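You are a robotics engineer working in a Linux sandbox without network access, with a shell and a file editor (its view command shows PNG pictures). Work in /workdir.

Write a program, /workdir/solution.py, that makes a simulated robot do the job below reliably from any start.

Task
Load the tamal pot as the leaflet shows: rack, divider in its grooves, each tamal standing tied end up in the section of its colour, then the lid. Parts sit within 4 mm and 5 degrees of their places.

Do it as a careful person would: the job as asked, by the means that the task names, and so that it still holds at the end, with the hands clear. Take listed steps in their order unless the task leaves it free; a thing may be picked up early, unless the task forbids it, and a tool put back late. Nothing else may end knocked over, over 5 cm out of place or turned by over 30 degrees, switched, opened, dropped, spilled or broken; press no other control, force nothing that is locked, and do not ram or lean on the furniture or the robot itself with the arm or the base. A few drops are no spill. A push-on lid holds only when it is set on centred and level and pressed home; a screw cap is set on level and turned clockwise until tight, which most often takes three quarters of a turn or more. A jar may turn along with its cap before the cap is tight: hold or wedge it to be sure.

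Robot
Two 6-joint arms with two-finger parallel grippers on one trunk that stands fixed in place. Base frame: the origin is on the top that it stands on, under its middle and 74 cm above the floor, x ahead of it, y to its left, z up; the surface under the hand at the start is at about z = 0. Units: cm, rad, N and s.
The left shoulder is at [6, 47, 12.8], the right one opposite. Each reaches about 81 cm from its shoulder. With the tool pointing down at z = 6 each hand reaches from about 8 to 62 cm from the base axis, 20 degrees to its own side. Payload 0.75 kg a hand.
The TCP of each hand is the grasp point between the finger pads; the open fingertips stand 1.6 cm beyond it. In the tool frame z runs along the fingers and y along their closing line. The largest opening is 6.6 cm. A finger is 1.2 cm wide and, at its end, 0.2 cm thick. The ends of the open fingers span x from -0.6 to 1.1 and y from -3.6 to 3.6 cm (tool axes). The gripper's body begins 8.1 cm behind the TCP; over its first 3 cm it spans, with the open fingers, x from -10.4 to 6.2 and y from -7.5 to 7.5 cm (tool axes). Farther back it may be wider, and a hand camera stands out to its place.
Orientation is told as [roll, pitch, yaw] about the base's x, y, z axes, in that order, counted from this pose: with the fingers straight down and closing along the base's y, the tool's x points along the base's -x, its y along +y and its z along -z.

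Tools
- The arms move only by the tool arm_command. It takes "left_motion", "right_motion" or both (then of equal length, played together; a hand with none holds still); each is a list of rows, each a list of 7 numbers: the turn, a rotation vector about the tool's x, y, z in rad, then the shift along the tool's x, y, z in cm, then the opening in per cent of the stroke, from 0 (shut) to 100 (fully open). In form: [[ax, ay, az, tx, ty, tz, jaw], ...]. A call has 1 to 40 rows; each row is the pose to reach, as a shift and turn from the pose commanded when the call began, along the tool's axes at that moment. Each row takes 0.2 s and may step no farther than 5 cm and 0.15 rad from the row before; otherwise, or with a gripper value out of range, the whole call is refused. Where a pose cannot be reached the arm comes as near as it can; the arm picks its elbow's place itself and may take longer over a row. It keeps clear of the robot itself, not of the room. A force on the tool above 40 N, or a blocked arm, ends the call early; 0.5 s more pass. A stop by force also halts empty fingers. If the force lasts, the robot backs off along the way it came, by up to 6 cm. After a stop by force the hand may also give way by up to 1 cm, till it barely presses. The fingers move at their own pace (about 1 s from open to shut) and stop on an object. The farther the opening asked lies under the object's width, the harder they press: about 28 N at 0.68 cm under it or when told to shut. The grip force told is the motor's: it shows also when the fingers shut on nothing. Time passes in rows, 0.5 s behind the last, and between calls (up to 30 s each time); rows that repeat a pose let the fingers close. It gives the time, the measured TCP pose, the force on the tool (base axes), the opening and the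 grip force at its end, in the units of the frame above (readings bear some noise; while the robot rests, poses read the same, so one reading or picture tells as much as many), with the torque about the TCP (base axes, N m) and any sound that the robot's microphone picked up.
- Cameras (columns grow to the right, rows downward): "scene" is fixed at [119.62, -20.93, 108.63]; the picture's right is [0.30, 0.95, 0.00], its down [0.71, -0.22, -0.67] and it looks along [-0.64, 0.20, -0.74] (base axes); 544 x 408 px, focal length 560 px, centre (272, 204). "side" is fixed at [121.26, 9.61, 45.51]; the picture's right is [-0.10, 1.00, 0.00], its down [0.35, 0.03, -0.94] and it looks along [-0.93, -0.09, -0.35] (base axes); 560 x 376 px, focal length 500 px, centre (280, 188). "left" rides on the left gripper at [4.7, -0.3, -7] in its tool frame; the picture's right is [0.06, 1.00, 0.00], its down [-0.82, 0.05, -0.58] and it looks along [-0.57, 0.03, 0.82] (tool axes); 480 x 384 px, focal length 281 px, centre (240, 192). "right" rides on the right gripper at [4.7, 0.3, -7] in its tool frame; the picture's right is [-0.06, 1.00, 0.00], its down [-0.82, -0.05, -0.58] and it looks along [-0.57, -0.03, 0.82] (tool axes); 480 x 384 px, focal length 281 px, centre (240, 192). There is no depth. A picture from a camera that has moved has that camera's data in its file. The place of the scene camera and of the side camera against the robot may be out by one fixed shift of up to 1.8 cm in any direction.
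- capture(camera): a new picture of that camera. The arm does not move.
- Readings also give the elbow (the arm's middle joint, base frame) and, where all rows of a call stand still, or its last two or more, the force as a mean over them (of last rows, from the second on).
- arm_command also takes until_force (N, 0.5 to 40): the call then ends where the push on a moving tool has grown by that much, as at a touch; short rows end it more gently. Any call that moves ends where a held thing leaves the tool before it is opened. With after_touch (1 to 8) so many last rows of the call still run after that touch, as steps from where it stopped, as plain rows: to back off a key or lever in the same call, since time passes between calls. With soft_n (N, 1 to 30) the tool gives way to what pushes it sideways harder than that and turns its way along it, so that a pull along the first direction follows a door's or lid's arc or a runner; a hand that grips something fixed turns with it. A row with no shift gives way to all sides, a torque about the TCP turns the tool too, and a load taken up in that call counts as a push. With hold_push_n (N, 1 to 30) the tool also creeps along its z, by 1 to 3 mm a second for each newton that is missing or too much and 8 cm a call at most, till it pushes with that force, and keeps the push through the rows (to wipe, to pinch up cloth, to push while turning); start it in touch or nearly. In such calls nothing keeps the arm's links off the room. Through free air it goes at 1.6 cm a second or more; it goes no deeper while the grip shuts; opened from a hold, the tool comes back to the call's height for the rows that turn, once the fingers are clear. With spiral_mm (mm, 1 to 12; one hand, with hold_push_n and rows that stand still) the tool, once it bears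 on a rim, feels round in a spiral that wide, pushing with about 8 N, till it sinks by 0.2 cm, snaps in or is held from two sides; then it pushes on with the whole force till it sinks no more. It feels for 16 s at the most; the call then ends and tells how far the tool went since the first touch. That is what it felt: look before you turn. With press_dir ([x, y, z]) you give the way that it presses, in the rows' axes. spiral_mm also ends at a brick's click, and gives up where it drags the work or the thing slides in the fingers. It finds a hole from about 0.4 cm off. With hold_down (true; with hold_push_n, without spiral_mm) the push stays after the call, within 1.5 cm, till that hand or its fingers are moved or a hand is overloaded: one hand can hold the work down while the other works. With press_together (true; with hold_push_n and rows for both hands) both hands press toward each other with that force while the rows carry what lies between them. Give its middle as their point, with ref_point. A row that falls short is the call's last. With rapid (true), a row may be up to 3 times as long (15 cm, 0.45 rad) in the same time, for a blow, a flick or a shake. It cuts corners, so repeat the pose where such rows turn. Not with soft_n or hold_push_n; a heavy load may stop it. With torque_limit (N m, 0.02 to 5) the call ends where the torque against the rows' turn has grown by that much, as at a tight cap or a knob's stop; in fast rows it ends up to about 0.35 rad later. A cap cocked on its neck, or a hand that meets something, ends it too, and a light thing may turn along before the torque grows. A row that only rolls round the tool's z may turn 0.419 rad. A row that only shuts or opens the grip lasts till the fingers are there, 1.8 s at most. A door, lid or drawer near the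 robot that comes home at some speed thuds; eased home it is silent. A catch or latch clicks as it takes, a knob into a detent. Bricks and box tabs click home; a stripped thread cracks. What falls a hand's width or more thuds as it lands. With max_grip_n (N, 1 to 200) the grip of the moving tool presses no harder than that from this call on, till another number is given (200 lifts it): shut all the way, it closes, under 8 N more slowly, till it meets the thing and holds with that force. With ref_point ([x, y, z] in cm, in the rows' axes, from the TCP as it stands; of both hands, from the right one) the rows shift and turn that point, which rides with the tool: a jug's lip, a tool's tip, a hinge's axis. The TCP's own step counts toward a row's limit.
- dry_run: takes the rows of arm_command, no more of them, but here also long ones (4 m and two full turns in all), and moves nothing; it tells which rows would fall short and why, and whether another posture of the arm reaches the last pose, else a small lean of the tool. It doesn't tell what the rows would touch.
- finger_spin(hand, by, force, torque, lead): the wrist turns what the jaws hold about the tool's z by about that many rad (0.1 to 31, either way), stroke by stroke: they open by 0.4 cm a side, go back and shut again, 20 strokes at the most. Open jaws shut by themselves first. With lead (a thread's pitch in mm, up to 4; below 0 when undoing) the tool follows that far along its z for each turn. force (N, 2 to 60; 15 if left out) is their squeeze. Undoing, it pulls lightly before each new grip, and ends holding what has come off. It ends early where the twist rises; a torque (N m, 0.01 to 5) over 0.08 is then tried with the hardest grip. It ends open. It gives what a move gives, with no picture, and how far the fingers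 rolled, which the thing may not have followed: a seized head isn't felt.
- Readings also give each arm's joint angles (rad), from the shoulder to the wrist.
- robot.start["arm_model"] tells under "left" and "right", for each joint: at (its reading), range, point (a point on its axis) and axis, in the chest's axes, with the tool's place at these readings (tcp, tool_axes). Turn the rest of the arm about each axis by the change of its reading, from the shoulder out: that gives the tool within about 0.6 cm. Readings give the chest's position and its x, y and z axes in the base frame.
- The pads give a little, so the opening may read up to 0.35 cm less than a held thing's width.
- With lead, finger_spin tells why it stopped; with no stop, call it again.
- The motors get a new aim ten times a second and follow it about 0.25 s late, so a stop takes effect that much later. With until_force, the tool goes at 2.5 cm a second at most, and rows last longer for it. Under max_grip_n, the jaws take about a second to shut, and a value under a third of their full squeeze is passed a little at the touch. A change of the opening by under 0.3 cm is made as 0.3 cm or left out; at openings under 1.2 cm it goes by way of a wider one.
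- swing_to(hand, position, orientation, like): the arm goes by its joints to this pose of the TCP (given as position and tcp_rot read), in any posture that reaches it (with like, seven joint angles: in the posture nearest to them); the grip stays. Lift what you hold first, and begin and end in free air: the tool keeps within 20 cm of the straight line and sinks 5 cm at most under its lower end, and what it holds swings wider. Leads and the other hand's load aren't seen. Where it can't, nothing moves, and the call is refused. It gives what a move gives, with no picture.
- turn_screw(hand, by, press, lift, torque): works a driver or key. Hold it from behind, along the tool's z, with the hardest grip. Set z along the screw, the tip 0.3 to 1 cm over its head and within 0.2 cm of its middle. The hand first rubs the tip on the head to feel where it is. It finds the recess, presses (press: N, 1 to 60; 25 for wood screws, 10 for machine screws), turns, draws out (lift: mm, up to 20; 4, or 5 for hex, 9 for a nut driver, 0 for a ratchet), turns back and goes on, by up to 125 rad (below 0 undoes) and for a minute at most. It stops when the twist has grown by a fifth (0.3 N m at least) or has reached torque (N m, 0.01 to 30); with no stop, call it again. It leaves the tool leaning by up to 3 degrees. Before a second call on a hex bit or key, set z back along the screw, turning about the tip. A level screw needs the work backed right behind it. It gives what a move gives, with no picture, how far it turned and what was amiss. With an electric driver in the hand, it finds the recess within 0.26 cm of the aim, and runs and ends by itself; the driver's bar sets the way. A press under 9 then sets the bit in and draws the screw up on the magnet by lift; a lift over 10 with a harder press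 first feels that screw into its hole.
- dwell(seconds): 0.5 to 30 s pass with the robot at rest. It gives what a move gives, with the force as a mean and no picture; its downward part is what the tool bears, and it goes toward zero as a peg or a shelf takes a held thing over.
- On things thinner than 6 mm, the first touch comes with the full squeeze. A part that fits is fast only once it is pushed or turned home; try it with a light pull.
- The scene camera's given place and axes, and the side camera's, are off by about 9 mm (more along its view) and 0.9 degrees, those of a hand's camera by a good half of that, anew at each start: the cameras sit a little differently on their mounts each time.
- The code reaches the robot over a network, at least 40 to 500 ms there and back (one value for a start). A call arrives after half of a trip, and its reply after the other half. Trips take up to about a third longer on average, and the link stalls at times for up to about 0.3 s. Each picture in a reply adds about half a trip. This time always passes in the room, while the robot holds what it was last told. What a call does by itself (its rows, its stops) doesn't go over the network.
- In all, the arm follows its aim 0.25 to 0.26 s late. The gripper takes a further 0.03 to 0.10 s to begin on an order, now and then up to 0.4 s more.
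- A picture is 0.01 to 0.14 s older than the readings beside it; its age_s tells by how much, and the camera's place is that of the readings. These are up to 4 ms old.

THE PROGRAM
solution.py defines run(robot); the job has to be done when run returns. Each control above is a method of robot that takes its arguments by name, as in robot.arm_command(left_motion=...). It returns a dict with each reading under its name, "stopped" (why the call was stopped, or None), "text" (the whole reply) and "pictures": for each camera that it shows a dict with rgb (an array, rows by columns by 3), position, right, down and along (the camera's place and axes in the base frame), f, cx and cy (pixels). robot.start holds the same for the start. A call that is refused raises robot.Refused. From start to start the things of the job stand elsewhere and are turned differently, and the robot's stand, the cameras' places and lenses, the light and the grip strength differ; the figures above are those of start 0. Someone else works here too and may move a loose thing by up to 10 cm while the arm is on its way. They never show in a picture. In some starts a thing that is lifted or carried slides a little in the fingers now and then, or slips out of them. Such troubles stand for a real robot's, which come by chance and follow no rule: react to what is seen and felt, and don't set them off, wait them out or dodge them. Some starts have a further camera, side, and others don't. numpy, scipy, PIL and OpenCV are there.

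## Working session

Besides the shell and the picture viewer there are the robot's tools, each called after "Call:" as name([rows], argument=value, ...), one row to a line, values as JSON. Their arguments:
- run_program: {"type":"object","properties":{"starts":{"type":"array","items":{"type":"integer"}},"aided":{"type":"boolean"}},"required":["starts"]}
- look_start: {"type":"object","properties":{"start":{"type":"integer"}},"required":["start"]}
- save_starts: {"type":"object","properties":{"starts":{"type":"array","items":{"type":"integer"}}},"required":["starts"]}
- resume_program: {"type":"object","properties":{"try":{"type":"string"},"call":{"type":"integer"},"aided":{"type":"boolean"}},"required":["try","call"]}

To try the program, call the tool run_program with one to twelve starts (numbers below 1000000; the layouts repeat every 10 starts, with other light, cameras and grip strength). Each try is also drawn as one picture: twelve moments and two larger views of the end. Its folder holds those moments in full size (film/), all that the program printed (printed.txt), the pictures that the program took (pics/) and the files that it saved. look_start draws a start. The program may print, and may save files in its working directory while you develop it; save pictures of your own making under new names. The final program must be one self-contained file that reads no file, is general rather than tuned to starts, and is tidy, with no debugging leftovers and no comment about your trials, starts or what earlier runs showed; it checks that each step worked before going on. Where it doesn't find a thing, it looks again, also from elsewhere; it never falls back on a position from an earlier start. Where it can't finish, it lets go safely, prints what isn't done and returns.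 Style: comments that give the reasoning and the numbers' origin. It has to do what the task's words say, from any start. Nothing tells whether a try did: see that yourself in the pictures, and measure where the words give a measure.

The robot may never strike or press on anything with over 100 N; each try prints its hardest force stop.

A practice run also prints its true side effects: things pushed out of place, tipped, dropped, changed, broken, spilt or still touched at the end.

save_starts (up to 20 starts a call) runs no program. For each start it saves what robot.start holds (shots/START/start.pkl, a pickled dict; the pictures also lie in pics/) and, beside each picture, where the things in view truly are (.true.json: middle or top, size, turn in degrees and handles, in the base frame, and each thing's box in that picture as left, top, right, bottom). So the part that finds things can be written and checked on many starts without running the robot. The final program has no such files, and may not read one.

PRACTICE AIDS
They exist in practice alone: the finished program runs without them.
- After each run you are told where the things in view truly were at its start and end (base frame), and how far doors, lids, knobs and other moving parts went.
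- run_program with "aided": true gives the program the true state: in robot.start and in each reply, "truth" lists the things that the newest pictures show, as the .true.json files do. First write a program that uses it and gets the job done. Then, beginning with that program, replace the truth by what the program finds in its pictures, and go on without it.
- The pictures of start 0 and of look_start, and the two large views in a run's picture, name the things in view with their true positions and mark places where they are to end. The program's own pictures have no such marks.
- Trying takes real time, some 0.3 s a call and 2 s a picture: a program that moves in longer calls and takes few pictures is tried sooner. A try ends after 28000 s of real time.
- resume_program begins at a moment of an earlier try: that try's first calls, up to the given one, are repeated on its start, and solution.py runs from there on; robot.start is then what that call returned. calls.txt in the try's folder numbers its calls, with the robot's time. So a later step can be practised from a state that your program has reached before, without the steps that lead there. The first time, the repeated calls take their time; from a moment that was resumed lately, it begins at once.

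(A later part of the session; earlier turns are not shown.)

```bash
cd /workdir; ls runs/051_start0; sed -n '/^== rack/,$p' runs/051_start0/notes.txt | cut -c1-230 | head -60
```

```text
calls.txt
film
film.png
log.pkl
notes.txt
pics
printed.txt
solution.py
== rack risk 0.3 right yaw 74 lean 25 seat 150 [ 42.5  -17.91   1.2 ]
42 |see d0.46 sc0.75  pot sh0.70 su2.2 
44 |see d0.26 sc0.61  rack sh0.90 su1.3 
48 |see d0.11 sc0.66  rack sh0.92 su1.0 
51 |gap 0.71
53 |gap 0.71 |load sc0.57 ang0 [ 0.04 -0.    0.09] rack sh0.93 su1.1 
56 |see d0.07 sc0.61  pot sh0.82 su1.1  |see d0.30 sc0.00 pot NO |gap 0.71 |load sc0.65 ang0 [-0.04  0.   -0.09] rack sh0.75 su1.9  rack sh0.91 su2.7  |at [ 0.14 -0.07 12.79] tilt [-0.32 -0.93] yaw 150.1 [-0.2, 0.6, -1.9]
57 |to [0.  0.  6.5]
60 |see d0.06 sc0.73  pot sh0.77 su1.6  |see d0.16 sc0.62  pot sh0.94 su1.6  |gap 0.71 |load sc0.67 ang0 [-0.04  0.   -0.09] rack sh0.83 su3.2  rack sh0.89 su4.8  |at [ 0.06 -0.16  6.79] tilt [-0.09  0.65] yaw 149.9 [0.6, 2.7, -1.
61 
!! STOP stopped in row 8 (right hand): the held thing left the tool
62 
TROUBLE 
!! Beginning anew: the right arm was stopped in row 8 (right hand): the held thing left the tool.
64 |glance pot 0.70 |glance divider 0.72 |glance lid 0.75 |glance leaflet 0.76
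67 |disc rack sc0.37 [26.33 11.18] |see d0.33 sc0.75  pot sh0.96 su0.9  |see d0.29 sc0.34  red tamal sh0.00 su0.0 REJ |see d0.29 sc0.11 red tamal NO
69 |disc rack sc0.38 [24.87 11.41] |see d0.17 sc0.74  pot sh0.96 su0.5  |see d0.29 sc0.00 red tamal NO |see d0.29 sc0.68  red tamal sh0.83 su1.6 
71 |disc rack sc0.35 [26.29 11.32] |see d0.17 sc0.75  pot sh0.97 su0.5  |see d0.28 sc0.32  red tamal sh0.00 su0.0 REJ |see d0.10 sc0.14 red tamal NO
73 |disc rack sc0.43 [40.44 -0.27] rack sh0.52 su0.6  
== rack risk 6.0 left yaw -11 lean 25 seat 150 [39.95 -0.22  1.2 ]
75 |see d0.46 sc0.77  pot sh0.94 su0.6 
77 |see d0.46 sc0.14 rack NO
79 |see d0.46 sc0.24 rack NO 
TROUBLE 
!! Beginning anew: the rack is no longer where it was.
80 |glance pot 0.64 |glance rack 0.25 |disc rack sc0.24 [39.46  3.  ] |glance divider 0.66 |glance lid 0.75 |glance leaflet 0.73
83 |see d0.41 sc0.22 rack NO |disc rack sc0.43 [32.52 10.4 ] rack sh0.38 su0.9 REJ |disc rack sc0.40 [54.97  9.31] |see d0.27 sc0.55  pot sh0.91 su1.4  |see d0.29 sc0.00 green tamal NO |see d0.11 sc0.00 red tamal NO
85 |see d0.56 sc0.15 rack NO |disc rack sc0.39 [45.83 16.76] |see d0.22 sc0.59  pot sh0.87 su0.8  |see d0.28 sc0.12 green tamal NO |see d0.11 sc0.00 red tamal NO
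87 |see d0.56 sc0.22 rack NO |disc rack sc0.41 [32.72 10.37] rack sh0.41 su1.0 REJ |disc rack sc0.38 [54.1   8.58] |see d0.21 sc0.55  pot sh0.92 su1.1  |see d0.29 sc0.00 green tamal NO |see d0.11 sc0.00 red tamal NO
89 |see d0.56 sc0.30  rack sh0.32 su3.5 REJ |disc rack sc0.40 [34.57  8.97] |see d0.20 sc0.63  pot sh0.95 su0.6  |see d0.28 sc0.00 green tamal NO |see d0.10 sc0.00 red tamal NO |hunt rack sc0.44 [33.54  6.22  0.32] axis [ 0.02 -0.
91 |see d0.57 sc0.18 rack NO |disc rack sc0.25 [51.73 -8.29] |see d0.27 sc0.06 pot NO |see d0.41 sc0.00 red tamal NO |see d0.35 sc0.00 red tamal NO
93 |see d0.60 sc0.16 rack NO |disc rack sc0.23 [ 34.11 -25.57] |see d0.34 sc0.62  pot sh0.93 su1.1  |see d0.31 sc0.00 red tamal NO |see d0.15 sc0.00 red tamal NO
95 |see d0.58 sc0.16 rack NO |disc rack sc0.24 [52.13 -8.2 ] |see d0.26 sc0.12 pot NO |see d0.42 sc0.00 red tamal NO |see d0.35 sc0.00 red tamal NO
97 |see d0.59 sc0.16 rack NO |disc rack sc0.20 [ 50.3  -21.92] |see d0.31 sc0.15 pot NO |see d0.44 sc0.00 red tamal NO |see d0.40 sc0.00 red tamal NO |hunt rack sc0.35 [33.35 -2.69  0.35] axis [ 0.09 -0.23  0.97]
99 |see d0.63 sc0.26 rack NO |disc rack sc0.37 [26.14 10.98] |see d0.34 sc0.75  pot sh0.97 su0.7  |see d0.29 sc0.34  red tamal sh0.00 su0.0 REJ |see d0.10 sc0.09 red tamal NO
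101 |see d0.55 sc0.29 rack NO |disc rack sc0.33 [35.1   8.89] |see d0.17 sc0.75  pot sh0.95 su0.3  |see d0.28 sc0.00 red tamal NO |see d0.10 sc0.67  red tamal sh0.85 su0.5 
103 |see d0.55 sc0.27 rack NO |disc rack sc0.37 [26.25 11.11] |see d0.16 sc0.75  pot sh0.97 su0.3  |see d0.28 sc0.34  red tamal sh0.00 su0.0 REJ |see d0.09 sc0.09 red tamal NO
105 |see d0.60 sc0.40  rack sh0.50 su3.0  |disc rack sc0.43 [39.85 -4.6 ] rack sh0.44 su1.1 REJ |disc rack sc0.42 [36.97  7.36] rack sh0.47 su1.1  
== rack risk 3.2 left yaw -118 lean 35 seat -150 [37.46  7.53  1.2 ]
107 |see d0.37 sc0.78  pot sh0.95 su0.9 
109 |see d0.37 sc0.11 rack NO
111 |see d0.38 sc0.14 rack NO 
TROUBLE 
!! Beginning anew: the rack is no longer where it was.
112 |glance pot 0.75 |glance rack 0.22 |disc rack sc0.37 [24.88 11.05] |glance divider 0.69 |glance lid 0.75 |glance leaflet 0.75
114 |see d0.40 sc0.17 rack NO |disc rack sc0.25 [47.86 21.53] |see d0.38 sc0.60  pot sh0.85 su3.2  |see d0.30 sc0.00 green tamal NO |see d0.15 sc0.00 red tamal NO
116 |see d0.32 sc0.15 rack NO |disc rack sc0.42 [55.46 13.96] rack sh0.43 su1.6 REJ |disc rack sc0.31 [52.1   9.48] |see d0.24 sc0.44  pot sh0.87 su0.9  |see d0.30 sc0.00 green tamal NO |see d0.14 sc0.00 red tamal NO
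118 |see d0.56 sc0.18 rack NO |disc rack sc0.27 [48.44 19.82] |see d0.25 sc0.59  pot sh0.87 su1.8  |see d0.30 sc0.00 green tamal NO |see d0.13 sc0.00 red tamal NO
120 |see d0.56 sc0.19 rack NO |disc rack sc0.27 [52.3   9.29] |see d0.25 sc0.66  pot sh0.67 su1.8  |see d0.29 sc0.30  green tamal sh0.00 su0.0 REJ |see d0.13 sc0.14 red tamal NO |hunt rack sc0.42 [28.5  -0.16  1.07] axis [0.53 0.3
122 |see d0.57 sc0.10 rack NO |disc rack sc0.26 [51.44 -8.26] |see d0.25 sc0.03 pot NO |see d0.39 sc0.00 red tamal NO |see d0.32 sc0.00 red tamal NO
124 |see d0.60 sc0.28 rack NO |disc rack sc0.23 [ 33.78 -26.09] |see d0.32 sc0.63  pot sh0.92 su1.2  |see d0.30 sc0.00 red tamal NO |see d0.15 sc0.00 red tamal NO
126 |see d0.59 sc0.08 rack NO |disc rack sc0.22 [54.07 -5.8 ] |see d0.26 sc0.12 pot NO |see d0.41 sc0.00 red tamal NO |see d0.34 sc0.00 red tamal NO
128 |see d0.60 sc0.09 rack NO |disc rack sc0.23 [ 32.08 -33.43] |see d0.31 sc0.14 pot NO |see d0.43 sc0.00 red tamal NO |see d0.40 sc0.00 red tamal NO |hunt rack sc0.24 [50.91  4.26 -0.55] axis [-0.59 -0.13  0.8 ]
131 |see d0.63 sc0.32  rack sh0.27 su4.0 REJ |disc rack sc0.37 [25.98 11.14] |see d0.33 sc0.75  pot sh0.97 su0.4  |see d0.28 sc0.33  red tamal sh0.00 su0.0 REJ |see d0.09 sc0.11 red tamal NO
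133 |see d0.55 sc0.27 rack NO |disc rack sc0.35 [26.12 11.31] |see d0.17 sc0.74  pot sh0.96 su0.3  |see d0.28 sc0.00 red tamal NO |see d0.09 sc0.65  red tamal sh0.80 su0.3 
135 |see d0.55 sc0.31  rack sh0.23 su4.8 REJ |disc rack sc0.35 [25.66 11.47] |see d0.16 sc0.75  pot sh0.97 su0.3  |see d0.28 sc0.34  red tamal sh0.00 su0.0 REJ |see d0.08 sc0.08 red tamal NO
137 |see d0.59 sc0.39  rack sh0.45 su4.2  |disc rack sc0.43 [41.85  0.65] rack sh0.39 su0.4 REJ |disc rack sc0.40 [36.68  8.12] rack sh0.38 su0.3 REJ |disc rack sc0.39 [39.63 -4.  ] 
== rack risk 3.6 left yaw -119 lean 45 seat -150 [38.42  6.29  1.15]
139 |see d0.37 sc0.77  pot sh0.96 su1.2 
141 |see d0.58 sc0.19 rack NO
```

```bash
cd /workdir && ls && wc -l src/*.py && md5sum solution.py tmp/final_v47.py && cat src/p7_scout.py
```

```text
__pycache__
dev
final.sh
mk.sh
mont.py
pics
runs
shots
solution.py
src
start0
summ.py
tmp
    10 src/p0_doc.py
   156 src/p1_geom.py
   146 src/p2_state.py
   419 src/p3_shapes.py
   430 src/p4_sight.py
   181 src/p5_arm.py
   241 src/p6_plan.py
   315 src/p7_scout.py
   400 src/p8_job.py
  2298 total
d0e5b069d439563daf8b686a69c92a9a  solution.py
14202647d7d3c8af3b5574572e96f1a5  tmp/final_v47.py


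# ---------------------------------------------------------------- looking

class Scout:
    """Keeps the belief true to the room, and moves the empty hands to look where it has to."""
    WORK_AREA = (np.array([35.0, 0.0, 0.0]), 45.0)      # middle and radius of all that either arm reaches
    VIEWS = ((0, 0), (0, 50), (-25, 0), (0, -50))       # lean and heading; at a lean of -25 the camera looks straight down

    def __init__(self, robot):
        self.robot, self.belief, self.things = robot, Belief(), []
        self.arms = [Arm(robot, self.belief, side) for side in ("left", "right")]
        self.sight, self.planner = Sight(self.belief, self.things, self.arms), Planner(self.things, self.arms)
        self.cameras = {name: Camera(self.belief, camera_reading(data), spread_of(1.5, 0.8, 0.8))
                        for name, data in robot.start["pictures"].items() if name in ("scene", "side")}
        self.pot, self.leaflet = Pot("pot"), Leaflet("leaflet")
        self.rack, self.divider, self.lid = Rack("rack"), Divider("divider"), Lid("lid")
        self.large = (self.pot, self.rack, self.divider, self.lid, self.leaflet)
        self.tamales = [Tamal(colour) for colour in COLOURS for _ in range(3)]
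        self.tuned = set()      # arms whose camera's seat and joints' errors are known
        self.sure = set()       # things that a hand's camera has found, and that have been left alone since

    def other(self, arm):
        return self.arms[arm is self.arms[0]]

    def nearest_arm(self, place):
        return min(self.arms, key=lambda arm: norm(place - arm.chain.shoulder))

    def in_pot(self, part):
        return self.pot.pose.inverse() @ part.pose

    def over_pot(self, place):
        return self.pot in self.things and norm((place - self.pot.pose.t)[:2]) < Pot.BEAD + 0.5

    def put(self, thing, pose, spread, parent=None):
        """Believe that a thing has this pose in the room; from now on it moves with the parent."""
        local = parent.pose.inverse() @ pose if parent else pose
        if thing.frame is None:
            thing.frame = Frame(self.belief, local, spread, parent)
        thing.frame.seat(local, spread, parent)
        if thing not in self.things:
            self.things.append(thing)

    def lose(self, thing):
        """No longer count on a thing's pose, which is kept only as a place to begin the search."""
        self.put(thing, thing.pose, spread_of(1, 1, 1))
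        self.things.remove(thing)
        self.sure.discard(thing)

    # ------------------------------------------------------------ in one picture

    def doubt(self, picture, thing):
        """How far (cm) and by what turn (degrees) a thing may lie from where the picture should show it."""
        pose, twists = thing.frame.locate()
        twists = twists - picture.camera.locate()[1]
        shifts = twists[3:] + np.cross(twists[:3].T, pose(6 * UP)).T
        P = self.belief.P
        return np.sqrt(np.linalg.eigvalsh(shifts @ P @ shifts.T)[-1]), np.degrees(np.sqrt(twists[2] @ P @ twists[2]))

    def accept(self, picture, thing, pose):
        """Fit a thing near a pose. Gives the share of its outline that matches, or 0 if the belief rejects it."""
        before = self.belief.x.copy(), self.belief.P.copy()
        share, surprise = self.sight.fit(picture, thing, pose)
        note(thing.name, 'sh%.2f su%.1f' % (share, surprise), '' if share > thing.SHARE and surprise < 7 else 'REJ')  #D
        if share > thing.SHARE and surprise < 7:
            if thing is self.pot:
                self.sight.sample_wood(picture, thing)
            return share
        self.belief.x, self.belief.P = before
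        return 0

    def see(self, picture, thing):
        """Refine a thing's pose, as accept does. Gives 0 if the picture doesn't show it where it is believed to be."""
        shift, swing = self.doubt(picture, thing)
        # A hand that isn't calibrated yet sees things askew and at another height.
        rough = shift > 1.2
        reach, swing = 0.2 + 3 * shift, min(8, 3 * swing, thing.SYMMETRY)
        matches = [self.sight.search(picture, thing, thing.pose.shifted(rise * UP), reach, swing)
                   for rise in ((-3, -1.5, 0, 1.5, 3) if rough else (0,))]
        if rough:
            matches = [self.sight.climb([picture], thing, pose, 2) for _, pose in matches]
        score, pose = max(matches, key=lambda match: match[0])
        note('|see d%.2f sc%.2f' % (shift, score), '' if score > thing.SCORE else thing.name + ' NO')  #D
        return score > thing.SCORE and self.accept(picture, thing, pose)

    def discover(self, picture, thing, centre, reach, least=0.0):
        """Look for a standing thing anywhere within reach of a place; the match has to score that much at least."""
        yaw = thing.pose.yaw if thing.frame else 0.0
        for score, pose in self.sight.scan(picture, thing, centre, reach, yaw):
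            note('|disc', thing.name, 'sc%.2f' % score, pose.t[:2])  #D
            # From afar, chance matches reach 0.5 and true ones 0.6 or more.
            if score < max(least, thing.SCORE + 0.1 if picture.fingers else 0.55):
                break
            before = thing.frame and (thing.pose, thing.frame.parent, thing in self.things)
            self.put(thing, pose, spread_of([4, 4, 0.03], 0.1, 10 if thing.SYMMETRY else 0.1))
            if self.accept(picture, thing, pose):
                return True
            if before:
                self.put(thing, before[0], spread_of([0.5, 0.5, 0.1], 0.5, 2), before[1])
            if not (before and before[2]):
                self.things.remove(thing)
        return False

    def match_load(self, arm, pictures, pose, coarse=1):
        """The best match of the load if it has slid from that pose, and swung about the closing line: (score, pose)."""
        part, tool, step = arm.load, arm.pose, 0.1 * coarse
        closing, steps = tool.R[:, 1], np.arange(-14, 15)
        shifts = grid(np.arange(-1.2, 1.21, step), np.arange(-2.4, 0.81, step)) @ [np.cross(closing, UP), UP]
        poses = [pose.swung(closing * angle, tool(part.PAD)) for angle in np.radians(steps * coarse ** 2)]
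        return self.sight.best(pictures, part, poses, shifts, coarse, 0.06 * (norm(shifts) + 0.15 * np.abs(steps)[:, None]))

    def see_load(self, arm, pictures):
        """Find how the load lies in the fingers."""
        part, tool = arm.load, arm.pose
        score, pose = self.match_load(arm, pictures, part.pose)
        if part.origin.tilt > 20:
            # Taken up lying, it may have swung right round to hang by its weight.
            match = self.match_load(arm, pictures, self.match_load(arm, pictures, part.pose, 3)[1])
            note('|swing sc%.2f tilt %.0f' % (match[0], match[1].tilt))  #D
            if match[0] > max(score + 0.1, part.SCORE):
                score, pose = match
                self.put(part, pose, spread_of(0.2, 2, 2), arm.hand)
        change = tool.inverse() @ pose @ part.frame.local.inverse()
        moved = norm(change(part.PAD) - part.PAD) + 0.15 * change.tilt
        note('|load sc%.2f ang%.0f' % (score, change.tilt), change(part.PAD) - part.PAD)  #D
        if score < part.SCORE:
            return False
        slide, swing = 0.06 + moved / 2, 0.6 + 3 * moved
        part.frame.loosen(np.r_[slide, 0.02, slide, np.radians([part.WOBBLE, swing, part.WOBBLE])])
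        guess, seen = tool.inverse() @ pose, False
        for picture in pictures:
            seen = self.accept(picture, part, part.pose if seen else arm.pose @ guess) or seen
        return seen

    def calibrate(self, arm, pictures):
        """Find the camera's seat from where it shows the fingers, as accept does."""
        # They stay in place while the background changes, so they stand out in the brightest of several pictures.
        brightest = np.max([picture.data["rgb"] for picture in pictures], axis=0)
        picture = Picture(dict(pictures[0].data, rgb=brightest), arm.hand.camera, arm.fingers)
        across, along = np.arange(-1.4, 1.41, 0.1), np.arange(-3, 3.01, 0.15)       # four spreads each way
        shifts = grid(across, across, along) @ picture.camera.pose.R.T
        scores = self.sight.scores(picture, arm.fingers, arm.pose, shifts, 2)
        return self.accept(picture, arm.fingers, arm.pose.shifted(shifts[scores.argmax()]))

    # ------------------------------------------------------------ from several places

    def travel(self, arm, goal):
        arm.drive(self.planner.way(arm, goal, 12.0 if arm.load else 20.0))

    def make_way(self, arm, place):
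        if norm((arm.pose.t - place)[:2]) < 20:
            self.travel(arm, self.planner.parking(arm, place))

    def fixed_picture(self, name):
        return Picture(self.robot.capture(camera=name)["pictures"][name], self.cameras[name])

    def view(self, arm, target, distance=26.0, lean=0, aside=0, keep_off=None):
        """Bring a hand's camera to bear on a point, and take a picture."""
        arm.opening = arm.STROKE
        self.travel(arm, self.planner.viewpoint(arm, target, distance, lean, aside, keep_off))
        return arm.look()

    def views(self, place):
        """Pictures of a place from several sides, as far as they can be had."""
        arm = self.nearest_arm(place)
        target = self.pot.pose(9 * UP) if self.over_pot(place) else place * [1, 1, 0] + (BOARD + 4) * UP
        with contextlib.suppress(Failed):
            self.make_way(self.other(arm), place)
        for lean, aside in self.VIEWS:
            with contextlib.suppress(Failed):
                yield self.view(arm, target, 26, lean, aside)

    def leads(self, thing, matches):
        """Places to look for a thing: where it has been, where its like has shown, then all over."""
        if thing.frame:
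            yield thing.middle(thing.pose)
        if thing.origin:
            yield from (thing.origin.t, self.pot.pose.t)
        if matches:
            yield thing.middle(matches[0].pose)
        for name in self.cameras:
            for _, pose in self.sight.scan(self.fixed_picture(name), thing, *self.WORK_AREA)[:2]:
                yield pose.t
        yield from grid((8, 30, 52), (-22, 0, 22), [BOARD])

    def adopt(self, part, match):
        """Believe in the match of a part that may have fallen."""
        _, pose, pictures = match
        if isinstance(part, Tamal) and pose.tilt < 8:
            # It can't rest at so small a tilt. Of its turn, only a quarter turn shows.
            upright = [Pose(turn_z((part.origin or part.pose).yaw + by), pose(6 * UP) - 6 * UP) for by in (0, 90)]
            pose = max(upright, key=lambda pose: self.sight.climb(pictures, part, pose, 1)[0])
        self.put(part, pose, spread_of(0.25, 2, 5), self.pot.frame if self.over_pot(part.middle(pose)) else None)
        self.sure.add(part)

    def find(self, thing):
        """Make sure of a thing's pose with a hand's camera."""
        may_have_fallen = isinstance(thing, Part) and thing.frame
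        # One picture doesn't tell whether a tamal stands in the tray, on it or beside the board.
        needs_hunt = may_have_fallen and isinstance(thing, Tamal)
        if needs_hunt:
            self.lose(thing)
        matches = []
        for count, place in enumerate(self.leads(thing, matches)):
            stills = []
            for picture in self.views(place):
                share = thing in self.things and self.see(picture, thing)
                # A fair match may lie at a wrong turn: the rack's outer holes repeat every 20 degrees.
                if not needs_hunt and (share > 0.8 or self.discover(picture, thing, place, 15) or share):
                    self.sure.add(thing)
                    return
                # Things that are known nearby tell just where the camera was.
                for near in sorted(self.sure, key=lambda near: norm(near.pose.t - place))[:3]:
                    self.see(picture, near)
                stills.append(picture.still())
            if may_have_fallen and len(stills) > 1:
                match = self.sight.hunt(stills, thing, place, 16)
                note('|hunt', thing.name, 'sc%.2f' % match.score, match.pose.t, 'axis', match.pose.R[:, 2])  #D
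                if match.score > thing.SCORE + 0.05:
                    matches.append(match)
                    matches.sort(key=lambda match: -match.score)
            # Chance matches reach 0.45, so a lesser one has to remain the best after the likely places.
            if matches and matches[0].score > (0.5 if count < 3 else 0.4):
                break
        if not matches:
            raise Missing(f"the {thing.name} is nowhere to be seen")
        self.adopt(thing, matches[0])

    def glance(self):
        """Keep track from afar of the large things outside the pot, since someone may move them."""
        picture = self.fixed_picture("scene")
        for thing in self.large:
            if thing not in self.things and not thing.origin:
                self.discover(picture, thing, *self.WORK_AREA)
            elif thing in self.things and not thing.frame.parent:
                score = self.sight.search(picture, thing, thing.pose, 1.0)[0]
                note('|glance', thing.name, '%.2f' % score)  #D
                if score < 0.5 and self.discover(picture, thing, thing.pose.t, 12, score + 0.15):
                    self.sure.discard(thing)

    # ------------------------------------------------------------ getting to know the place

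    def begin(self):
        """Find the large things roughly, from afar."""
        pictures = [Picture(self.robot.start["pictures"][name], camera) for name, camera in self.cameras.items()]
        for thing in self.large:
            any(self.discover(picture, thing, *self.WORK_AREA) for picture in pictures)
        for arm in self.arms:
            arm.fix_aim()

    def tune(self, arm):
        """Calibrate an arm on its fingers, and on the pot from three sides.

        A false match in one picture shows as a poor one in the others.
        """
        for least, turned in ((0.72, 0), (0.65, 20), (0.55, -20)):
            shots = [(self.view(arm, self.pot.pose.t + 9 * UP, distance, lean, aside + turned), arm.hand.q)
                     for distance, lean, aside in ((24, 0, 0), (30, 20, 35), (32, 30, -10))]
            before = self.belief.x.copy(), self.belief.P.copy()
            # A match on the edge of one of the fingers' facets falls short of 0.8.
            shares = [self.calibrate(arm, [picture for picture, _ in shots]) - 0.08]
            for picture, q in shots:
                arm.hand.take_posture(q)
                shares.append(self.see(picture, self.pot))
            if min(shares) > least:
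                self.tuned.add(arm)
                return
            note('|RETUNE')  #D
            self.belief.x, self.belief.P = before
        self.lose(self.pot)
        raise Failed(f"the {arm.side} hand's camera doesn't show the pot and its fingers as it should")

    def survey(self):
        """Calibrate each arm, and count the tamales."""
        if self.pot not in self.things:
            self.find(self.pot)
        for arm in sorted(set(self.arms) - self.tuned, key=lambda arm: norm(self.pot.pose.t - arm.pose.t)):
            self.tune(arm)
        self.sure.add(self.pot)
        self.square_tamales(self.count_tamales())

    def count_tamales(self):
        """Find each tamal and see it again from another side, which a false match doesn't bear. Gives the last picture."""
        proven = set()
        for count, aside in enumerate((-25, 25, 0, -50, 50) * 2):
            missing = [tamal for tamal in self.tamales if tamal not in self.things]
            if missing == self.tamales or missing and count > 2:
                self.find(max(missing, key=lambda tamal: tamal.colour == "red"))    # red is the surest from afar
            known = [tamal for tamal in self.tamales if tamal in self.things]
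            centre = np.mean([tamal.pose.t for tamal in known], axis=0)
            picture = self.view(self.nearest_arm(centre), centre + 5 * UP, aside=aside)
            proven.update(tamal for tamal in known if self.see(picture, tamal))
            if proven.issuperset(self.tamales):
                return picture
            for tamal in set(known) - proven:
                self.lose(tamal)
            for tamal in self.tamales:
                if tamal not in proven:
                    self.discover(picture, tamal, centre, 15)
        raise Failed("not all tamales can be made out")

    def square_tamales(self, picture):
        """Take the tamales' turn from the tray's rows; their nearly round outlines only tell the wider side."""
        steps = np.array([a.pose.t - b.pose.t for a, b in itertools.combinations(self.tamales, 2)])
        steps = steps[norm(steps) < 1.25 * np.sort(norm(steps))[5]]
        row = np.degrees(np.angle(np.sum((steps[:, 0] + 1j * steps[:, 1]) ** 4))) / 4
        yaw = max((row, row + 90), key=lambda yaw: sum(
            self.sight.search(picture, tamal, Pose(turn_z(yaw), tamal.pose.t), 0.2)[0] for tamal in self.tamales))
        note('|yaw', yaw)  #D
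        for tamal in self.tamales:
            tamal.frame.reorient(turn_z(yaw), spread_of(0, 0.3, 1.5))
            tamal.frame.loosen(spread_of([0.25, 0.25, 0], 0, 0))
            # The tray is part of the board; its pockets lie 6.5 cm apart.
            self.planner.fixtures.append((*tamal.pose.t[:2], BOARD + Tamal.POCKET, 4.7))
        self.sure.update(self.tamales)
```

```bash
cd /workdir && cat src/p8_job.py
```

```text
# ---------------------------------------------------------------- the job

class Job(Scout):
    # A plain run takes 13 steps, and emptying the pot to begin again some 25 more.
    STEPS, PATIENCE = 80, 14    # in all, and in a row without a part going in or out

    def __init__(self, robot):
        super().__init__(robot)
        self.batches = [[self.rack], [self.divider], *(self.tamales[k:k + 3] for k in (0, 3, 6)), [self.lid]]
        self.done, self.surveyed = set(), False
        self.stirred = False    # whether the tamales in the pot need another look
        self.stuck = set()      # tamales that no arm could take where they had fallen into the pot

    # ------------------------------------------------------------ taking and letting go

    def post_watcher(self, arm, part, hold, end, target):
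        """A load hides its goal from its own hand's camera, so the other hand watches from the side."""
        poses = [(pose @ hold).shifted(rise * UP) for pose in (part.pose, end) for rise in (0, max(part.LIFT, 8))]
        angles = [q for q in map(arm.reach, poses) if q is not None] + [arm.hand.q]
        keep_off = np.vstack([arm.balls(q, part.OPENING) for q in angles] + [(*target + 7 * UP, 9)])
        return self.view(self.other(arm), target, 30, 30, (0, 20, -20)[part.tries % 3], keep_off)

    def pick(self, arm, part, hold):
        """Close on a part and lift it; gives how far it has slid in the fingers.

        It is looked at again at each step, since it may have been moved.
        """
        arm.opening, hover = part.opening(hold), part.hover(part.pose, hold)
        # A leaning hand has it at the picture's edge, so the second look is from farther back.
        for back in (0.0, 3.5):
            self.travel(arm, hover.shifted(back * unit(hover.R[:, 0] * [1, 1, 0])))
            self.sure.discard(part)
            if self.see(arm.look(), part):
                break
        else:
            raise Failed(f"the {part.name} is no longer where it was")
        arm.settle(part.hover(part.pose, hold), part.PAD, 0.25)
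        arm.move(part.pose @ hold, speed=6.0)
        self.see(arm.look(), part)
        arm.settle(part.pose @ hold, part.PAD, 0.13, 5)
        gap = arm.grip(0.0, part.FORCE)
        note('|gap', gap)  #D
        if not part.GAPS[0] < gap < part.GAPS[1]:
            raise Failed(f"the fingers didn't close on the {part.name}")
        aside = 0 * UP if part.frame.parent or part in self.tamales else self.planner.sidestep(arm, part)
        arm.load, arm.load_gap, part.origin = part, gap, part.pose.shifted(aside)
        part.first = part.first or part.origin
        self.put(part, part.pose, spread_of(0.15, 1.5, 1.5), arm.hand)
        pinch = part.frame.local.inverse()(part.PAD)
        way = [1.2 * UP] * bool(aside.any()) + [aside + self.planner.lift(arm, part, arm.pose) * UP]
        arm.move(*map(arm.pose.shifted, way), speed=7.0)
        # Fingers that hold a thin part read much as empty ones.
        self.check_load(arm, [arm.look()], must_show=gap < 1)
        return norm(part.frame.local(pinch) - part.PAD)

    def check_load(self, arm, pictures, must_show):
        part = arm.load
        note('|gap', arm.hand.gap)  #D
        if not arm.holding:
            raise Failed(f"the {part.name} has slipped out")
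        if not self.see_load(arm, pictures) and must_show:
            raise Failed(f"the {part.name} isn't seen in the fingers")

    def carrying(self, arm, pose):
        """The tool's pose that gives the load this pose."""
        return pose @ arm.load.frame.local.inverse()

    def let_go(self, arm, pose, parent=None):
        """Open, and draw the fingers up off the load, which comes to rest at that pose."""
        part, arm.load = arm.load, None
        self.put(part, pose, spread_of([0.2, 0.2, 0.1], 1, 2), parent)
        arm.grip(max(part.OPENING, arm.hand.gap + 1.15))
        arm.move(part.hover(pose, pose.inverse() @ arm.pose), speed=6.0)

    def arrived(self, arm, pose, goal):
        """Whether the load, at that pose, has come down to its goal. One that is held up also wedges the fingers apart."""
        return (arm.holding and arm.hand.gap < arm.load_gap + 0.4
                and pose.t[2] < goal.t[2] + arm.load.HANG and (goal.inverse() @ pose).tilt < 3.5)

    def draw_out(self, arm):
        """Raise the load straight up, till it is clear of the pot."""
        arm.move(arm.pose.shifted((arm.load.STAGES[0].height - self.in_pot(arm.load).t[2]) * UP), speed=4.0)

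    def set_down(self, arm, pose):
        """Bring the load to rest at a pose on the board, or where it was taken from."""
        part = arm.load
        self.see_load(arm, [arm.look()])
        if norm((part.pose.t - pose.t)[:2]) > 1.5:
            if self.over_pot(part.pose.t) and part not in self.tamales:
                self.draw_out(arm)
            tool = self.carrying(arm, pose)
            self.travel(arm, tool.shifted(self.planner.lift(arm, part, tool) * UP))
            self.see_load(arm, [arm.look()])
        # A tamal may catch on its pocket's edge; then it is raised and lowered again.
        for attempt in range(3):
            if attempt:
                arm.move(arm.pose.shifted(2.5 * UP), speed=5.0)
            for height in (2.5, -0.1):
                if part.pose.t[2] > pose.t[2] + height:
                    self.see(self.other(arm).look(), part)
                    arm.settle(self.carrying(arm, pose).shifted((part.pose.t[2] - pose.t[2]) * UP), part.frame.local.t, 0.18, 3)
                    with contextlib.suppress(Failed):
                        arm.move(self.carrying(arm, pose).shifted(height * UP), speed=4.0, learn=False, until_force=12)
                    self.see_load(arm, [arm.look()])
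            note('|down', part.pose.t - pose.t, (pose.inverse() @ part.pose).tilt)  #D
            if not arm.holding or self.arrived(arm, part.pose, pose):
                break
        self.let_go(arm, pose, self.pot.frame if self.over_pot(pose.t) else None)

    def free(self, arm):
        """Leave the hand empty, open and raised, whatever has gone wrong. A load goes back where it came from."""
        if arm.holding:
            with contextlib.suppress(Failed):
                self.set_down(arm, arm.load.origin)
        if arm.holding:
            with contextlib.suppress(Failed):
                arm.move(arm.pose.shifted((BOARD - arm.load.pose.t[2]) * UP), speed=3.0, learn=False, until_force=10)
        if arm.load:
            self.lose(arm.load)
            arm.load = None
        with contextlib.suppress(Failed):
            if arm.opening == 0:
                arm.grip(max(Tamal.OPENING, arm.hand.gap + 1.15))
            if arm.pose.t[2] < 16:
                arm.move(arm.pose.shifted(5 * UP), speed=6.0)

    # ------------------------------------------------------------ into the pot; poses are in the pot's frame

    def watch(self, arm, entering=False):
        """Look at the load and the pot from both hands."""
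        pictures = [self.other(arm).look(), arm.look()]
        self.pot.frame.loosen(spread_of([0.03, 0.03, 0], 0, 0.2))
        seen = [self.see(picture, self.pot) for picture in pictures]
        # The lid may hide too much of it for a fit. Even so it scores 0.5 in its place, and under 0.4 if moved.
        if entering and not any(seen) and self.sight.search(pictures[0], self.pot, self.pot.pose, 0.4)[0] < 0.43:
            self.sure.discard(self.pot)
            raise Failed("the pot is no longer where it was")
        if arm.load is self.divider:
            self.rack.frame.loosen(spread_of([0.08, 0.08, 0], 0.2, 0.5))
            for picture in pictures:
                self.see(picture, self.rack)
        # A tamal may be hard to see down in the pot, but it keeps the fingers apart.
        self.check_load(arm, pictures, must_show=not isinstance(arm.load, Tamal))
        pose = self.in_pot(arm.load)  #D
        note('|at', pose.t, 'tilt', np.degrees(pose.R[:2, 2]), 'yaw %.1f' % pose.yaw, arm.reply[arm.side + '_force'])  #D

    def loading(self, arm, pose):
        return self.carrying(arm, self.pot.pose @ pose)

    def staged(self, arm, seat, stage):
        """The load's pose at the end of a stage."""
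        outward = -unit(seat.R @ arm.load.frame.local.inverse().t * [1, 1, 0])
        place = self.in_pot(self.rack)(Rack.HEIGHT * UP) if stage.on_post else seat.t
        return Pose(turn(np.cross(UP, outward) * np.radians(stage.tilt)) @ seat.R,
                    place * [1, 1, 0] + stage.shift * outward + stage.height * UP)

    def sink(self, arm, start, end, circle):
        """Lower the load. Circling lets it find its way past an edge before it bears on it hard."""
        if circle:
            count, angles = int((start.t[2] - end.t[2]) / 0.05), [arm.hand.q]
            for k in range(1, count + 1):
                pose = start.toward(end, k / count).shifted(circle * min(1, k / 3, (count - k) / 3) * heading(55 * k))
                angles.append(arm.hand.angles_for(self.loading(arm, pose), angles[-1]))
                if angles[-1] is None:
                    raise Failed(f"the {arm.side} arm can't reach into the pot")
            arm.drive(angles[1:], learn=False)
            return
        # The arm gives 7 N for each cm that it is held up, so a long way down needs a guard.
        guard = dict(until_force=18) if start.t[2] - end.t[2] > 3 else {}
        for _ in range(3):
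            arm.move(self.loading(arm, end), speed=5.0, learn=False, **guard)
            if abs(self.in_pot(arm.load).t[2] - end.t[2]) < 0.25:
                return

    def land(self, arm, seat):
        """Set the load down from just above its seat. True if it has come to rest there."""
        part, last = arm.load, arm.load.STAGES[-1]
        arm.settle(self.loading(arm, self.staged(arm, seat, last)), part.frame.local.t, part.PLAY, 3)
        for _ in range(2):
            for _ in range(5):
                arm.move(self.loading(arm, seat), speed=3.0, learn=False)
                miss = self.in_pot(part).t - seat.t
                note('|land', miss)  #D
                if miss[2] < 0.4 * part.HANG and norm(miss[:2]) < part.PLAY:
                    break
            if last.watched:
                self.watch(arm)
            if not self.arrived(arm, self.in_pot(part), seat):
                return False
            if norm((self.in_pot(part).t - seat.t)[:2]) < part.PLAY + 0.06:
                break
        return True

    def insert(self, arm, seat):
        """Lower the load to its seat in stages; where it catches, draw back, level it and begin again."""
        part, entry = arm.load, arm.load.STAGES[0]
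        self.travel(arm, self.loading(arm, self.staged(arm, seat, entry)))
        for attempt in range(part.ATTEMPTS):
            self.watch(arm, entering=True)
            start = self.staged(arm, seat, entry)
            arm.settle(self.loading(arm, start), part.frame.local.t, part.AIM)
            for stage in part.STAGES[1:]:
                end = self.staged(arm, seat, stage)
                note('|to', end.t)  #D
                self.sink(arm, start, end, stage.circle * (1 + attempt / 10))
                if stage.watched:
                    self.watch(arm)
                if not self.arrived(arm, self.in_pot(part), end):
                    break
                start = end
            else:
                if self.land(arm, seat):
                    return
            note('|CAUGHT')  #D
            self.draw_out(arm)
        raise Failed(f"the {part.name} doesn't go in")

    # ------------------------------------------------------------ the steps

    def load(self, part, plan):
        """Bring a part home, and see that it sits right once the fingers are off it."""
        _, arm, hold, seat = plan
        note('\n== %s risk %.1f %s yaw %.0f lean %.0f seat %.0f' % (part.name, plan.risk, arm.side, bearing((part.pose @ hold).R[:, 1]) - 90, 180 - hold.tilt, seat.yaw), part.pose.t)  #D
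        picture = self.post_watcher(arm, part, hold, self.pot.pose @ seat, self.pot.pose(12 * UP))
        part.tries += 1
        if not self.see(picture, self.pot):
            self.sure.discard(self.pot)
            raise Failed("the pot is no longer where it was")
        if self.pick(arm, part, hold) > 0.9:
            raise Failed(f"the {part.name} has slid too far to be put in")
        self.stirred = part in self.tamales
        self.insert(arm, seat)
        pose = self.in_pot(part)
        self.let_go(arm, self.pot.pose @ Pose(turn_z(pose.yaw), (*pose.t[:2], part.REST)), self.pot.frame)
        seen = [self.see(picture, part) for picture in (self.other(arm).look(), arm.look())]
        pose = self.in_pot(part)
        note('|home', pose.t, 'tilt', np.degrees(pose.R[:2, 2]), 'yaw %.1f' % pose.yaw)  #D
        if not any(seen) or not part.is_home(pose):
            raise Failed(f"the {part.name} isn't seen to sit right")
        self.done.add(part)
        self.stirred = part in self.tamales and self.done.issuperset(self.tamales)

    def rescue(self, tamal):
        """Stand a tamal that can't go straight into the pot on a free spot of the board. False if it can't be had."""
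        _, arm, hold, end = self.planner.rescue(tamal, self.pot)
        if arm:
            note('\n== RESCUE %s risk %.1f %s lean %.0f at %.1f tool' % (tamal.name, _, arm.side, 180 - hold.tilt, hold(tamal.PAD)[2]), (tamal.pose @ hold).R[:, 2], 'end', end.t, end.tilt, (end @ hold).R[:, 2])  #D
            self.post_watcher(arm, tamal, hold, end, end.t + 5 * UP)
            self.pick(arm, tamal, hold)
            # It swings in the fingers as it comes off its support, so the true hold may call for another end.
            # If there is none, the hand goes where it was to go, and lays it down as it hangs.
            hanging = end @ hold @ tamal.frame.local
            hanging = hanging.shifted((BOARD - tamal.lowest(hanging)) * UP)
            end = self.planner.footing(arm, tamal, [(tamal.frame.local.inverse(), 0)], self.pot).end
            self.set_down(arm, end or hanging)
        return bool(arm)

    def homes(self, part, stray):
        """Poses to take a part back to, the best first. The rack is turned so that the stray on it is easiest to take."""
        def prospect(home):
            with part.frame.supposed(home):
                return self.planner.rescue(stray, self.pot).risk

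        if part is self.rack:
            return sorted((part.first @ Pose(turn_z(by)) for by in range(0, 360, 30)), key=prospect)
        return [part.first]

    def unload(self, strays):
        """Make room round strays in the pot: take out the nearest neighbour, the divider, at last the rack with them."""
        for stray in strays:
            self.put(stray, stray.pose, spread_of(0.25, 2, 5), self.rack.frame)
        upper = self.done.intersection(self.tamales) or self.done.intersection([self.divider]) or self.done
        for part in sorted(upper, key=lambda part: norm(part.pose.t - strays[0].middle(strays[0].pose))):
            for home in self.homes(part, strays[0]):
                _, arm, hold, _ = self.planner.stance(part, home, self.pot, [self.in_pot(part)])
                if arm:
                    note('\n== UNLOAD %s %s lean %.0f' % (part.name, arm.side, 180 - hold.tilt), home.t, home.yaw)  #D
                    self.see(self.post_watcher(arm, part, hold, home, self.pot.pose(12 * UP)), self.pot)
                    self.done.remove(part)
                    self.pick(arm, part, hold)
                    self.set_down(arm, home)
                    return
        raise Failed(f"the {strays[0].name} can't be got out of the pot")

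    def inspect(self):
        """See that the tamales in the pot still stand in their places; any other is to be done again."""
        unseen = self.done.intersection(self.tamales)
        for picture in self.views(self.pot.pose.t) if unseen else ():
            self.see(picture, self.pot)
            for tamal in [tamal for tamal in self.tamales if tamal in unseen]:
                tamal.frame.loosen(spread_of([0.1, 0.1, 0], 1, 0))
                if self.see(picture, tamal) and tamal.is_home(self.in_pot(tamal)):
                    unseen.remove(tamal)
            if not unseen:
                break
        self.done -= unseen
        self.sure -= unseen
        self.stirred = False

    def allot_slots(self, tamales):
        """Fill a row from far to near, so that the hand never passes low over the earlier ones."""
        for tamal in tamales:
            section, shoulder = self.pot.pose @ tamal.section, self.nearest_arm(tamal.pose.t).chain.shoulder
            taken = [other.slot for other in self.done if other.name == tamal.name]
            free = [slot for slot in Tamal.SLOTS if slot not in taken]
            if tamal.frame.parent:
                tamal.slot = min(free, key=lambda slot: norm(section((*slot, 0)) - tamal.pose.t))
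            else:
                tamal.slot = max(free, key=lambda slot: norm(section((*slot, 0)) - shoulder))

    def is_stray(self, tamal):
        """Whether one that isn't home has fallen over, or is in the pot or on the rack."""
        return tamal.pose.tilt > 20 or tamal.frame.parent or norm((tamal.pose.t - self.rack.pose.t)[:2]) < Rack.RADIUS

    def clear_strays(self, strays):
        """Take a step toward standing them up on the board. False if there is none to take."""
        if any(self.rescue(tamal) for tamal in strays):
            return True
        # One outside the pot may wait till its neighbours have been loaded.
        inside = [tamal for tamal in strays if tamal.frame.parent]
        self.sure.difference_update(inside)
        # They get a second look before the pot is emptied for them.
        if inside and self.stuck.issuperset(inside):
            self.unload(inside)
        self.stuck.update(inside)
        return bool(inside)

    def step(self):
        """Do the next thing that the leaflet's order and the present state call for."""
        if not self.surveyed:
            self.survey()
            self.surveyed = True
        self.glance()
        batch = next(batch for batch in self.batches if not self.done.issuperset(batch))
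        waiting = [part for part in batch if part not in self.done]
        loose = [tamal for tamal in self.tamales if tamal not in self.done and (tamal.origin or tamal in batch)]
        for thing in (self.pot, *loose, *waiting):
            if thing not in self.sure:
                self.find(thing)
        self.allot_slots(loose)
        for part in (*loose, *waiting):
            if part.is_home(self.in_pot(part)):
                self.done.add(part)
                return
        strays = [tamal for tamal in loose if self.is_stray(tamal)]
        if self.clear_strays(strays):
            return
        if self.stirred:
            self.inspect()
            return
        plans = {part: self.planner.stance(part, part.pose, self.pot) for part in waiting if part not in strays}
        # One that has been handled before may stand less safely, so it goes first.
        part = min(plans, key=lambda part: plans[part].risk - 20 * bool(part.origin), default=None)
        if part and plans[part].arm:
            self.load(part, plans[part])
        elif not any(self.rescue(tamal) for tamal in plans if tamal in loose):
            self.sure -= set(waiting)
            if waiting[0] in loose:
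                # Those of another colour may be in the way, and the order among tamales does no harm.
                self.batches.remove(batch)
                self.batches.insert(-1, batch)
            # The elbow passes close over the leaflet, whose bulk is drawn generously.
            self.leaflet.berth = max(-0.5, self.leaflet.berth - 0.5)
            raise Failed(f"there is no way to load the {waiting[0].name}")

    def work(self):
        idle = 0
        for _ in range(self.STEPS):
            before = set(self.done)
            try:
                self.step()
            except Failed as trouble:
                note('\nTROUBLE')  #D
                print(f"Beginning anew: {trouble}.")
                for arm in self.arms:
                    self.free(arm)
            idle = idle + 1 if self.done == before else 0
            if self.lid in self.done or idle == self.PATIENCE:
                return

    def finish(self):
        """Take the hands away, and tell how far the job has got."""
        for arm in self.arms:
            self.free(arm)
            with contextlib.suppress(Failed):
                self.make_way(arm, self.pot.pose.t if self.pot.frame else self.WORK_AREA[0])
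        undone = [part.name for batch in self.batches for part in batch if part not in self.done]
        print("Not in place: " + ", ".join(undone) + "." if undone else "The pot is loaded and closed.")


def run(robot):
    job = Job(robot)
    job.begin()
    try:
        job.work()
    except Missing as missing:
        print(f"Giving up: {missing}.")
    job.finish()
```

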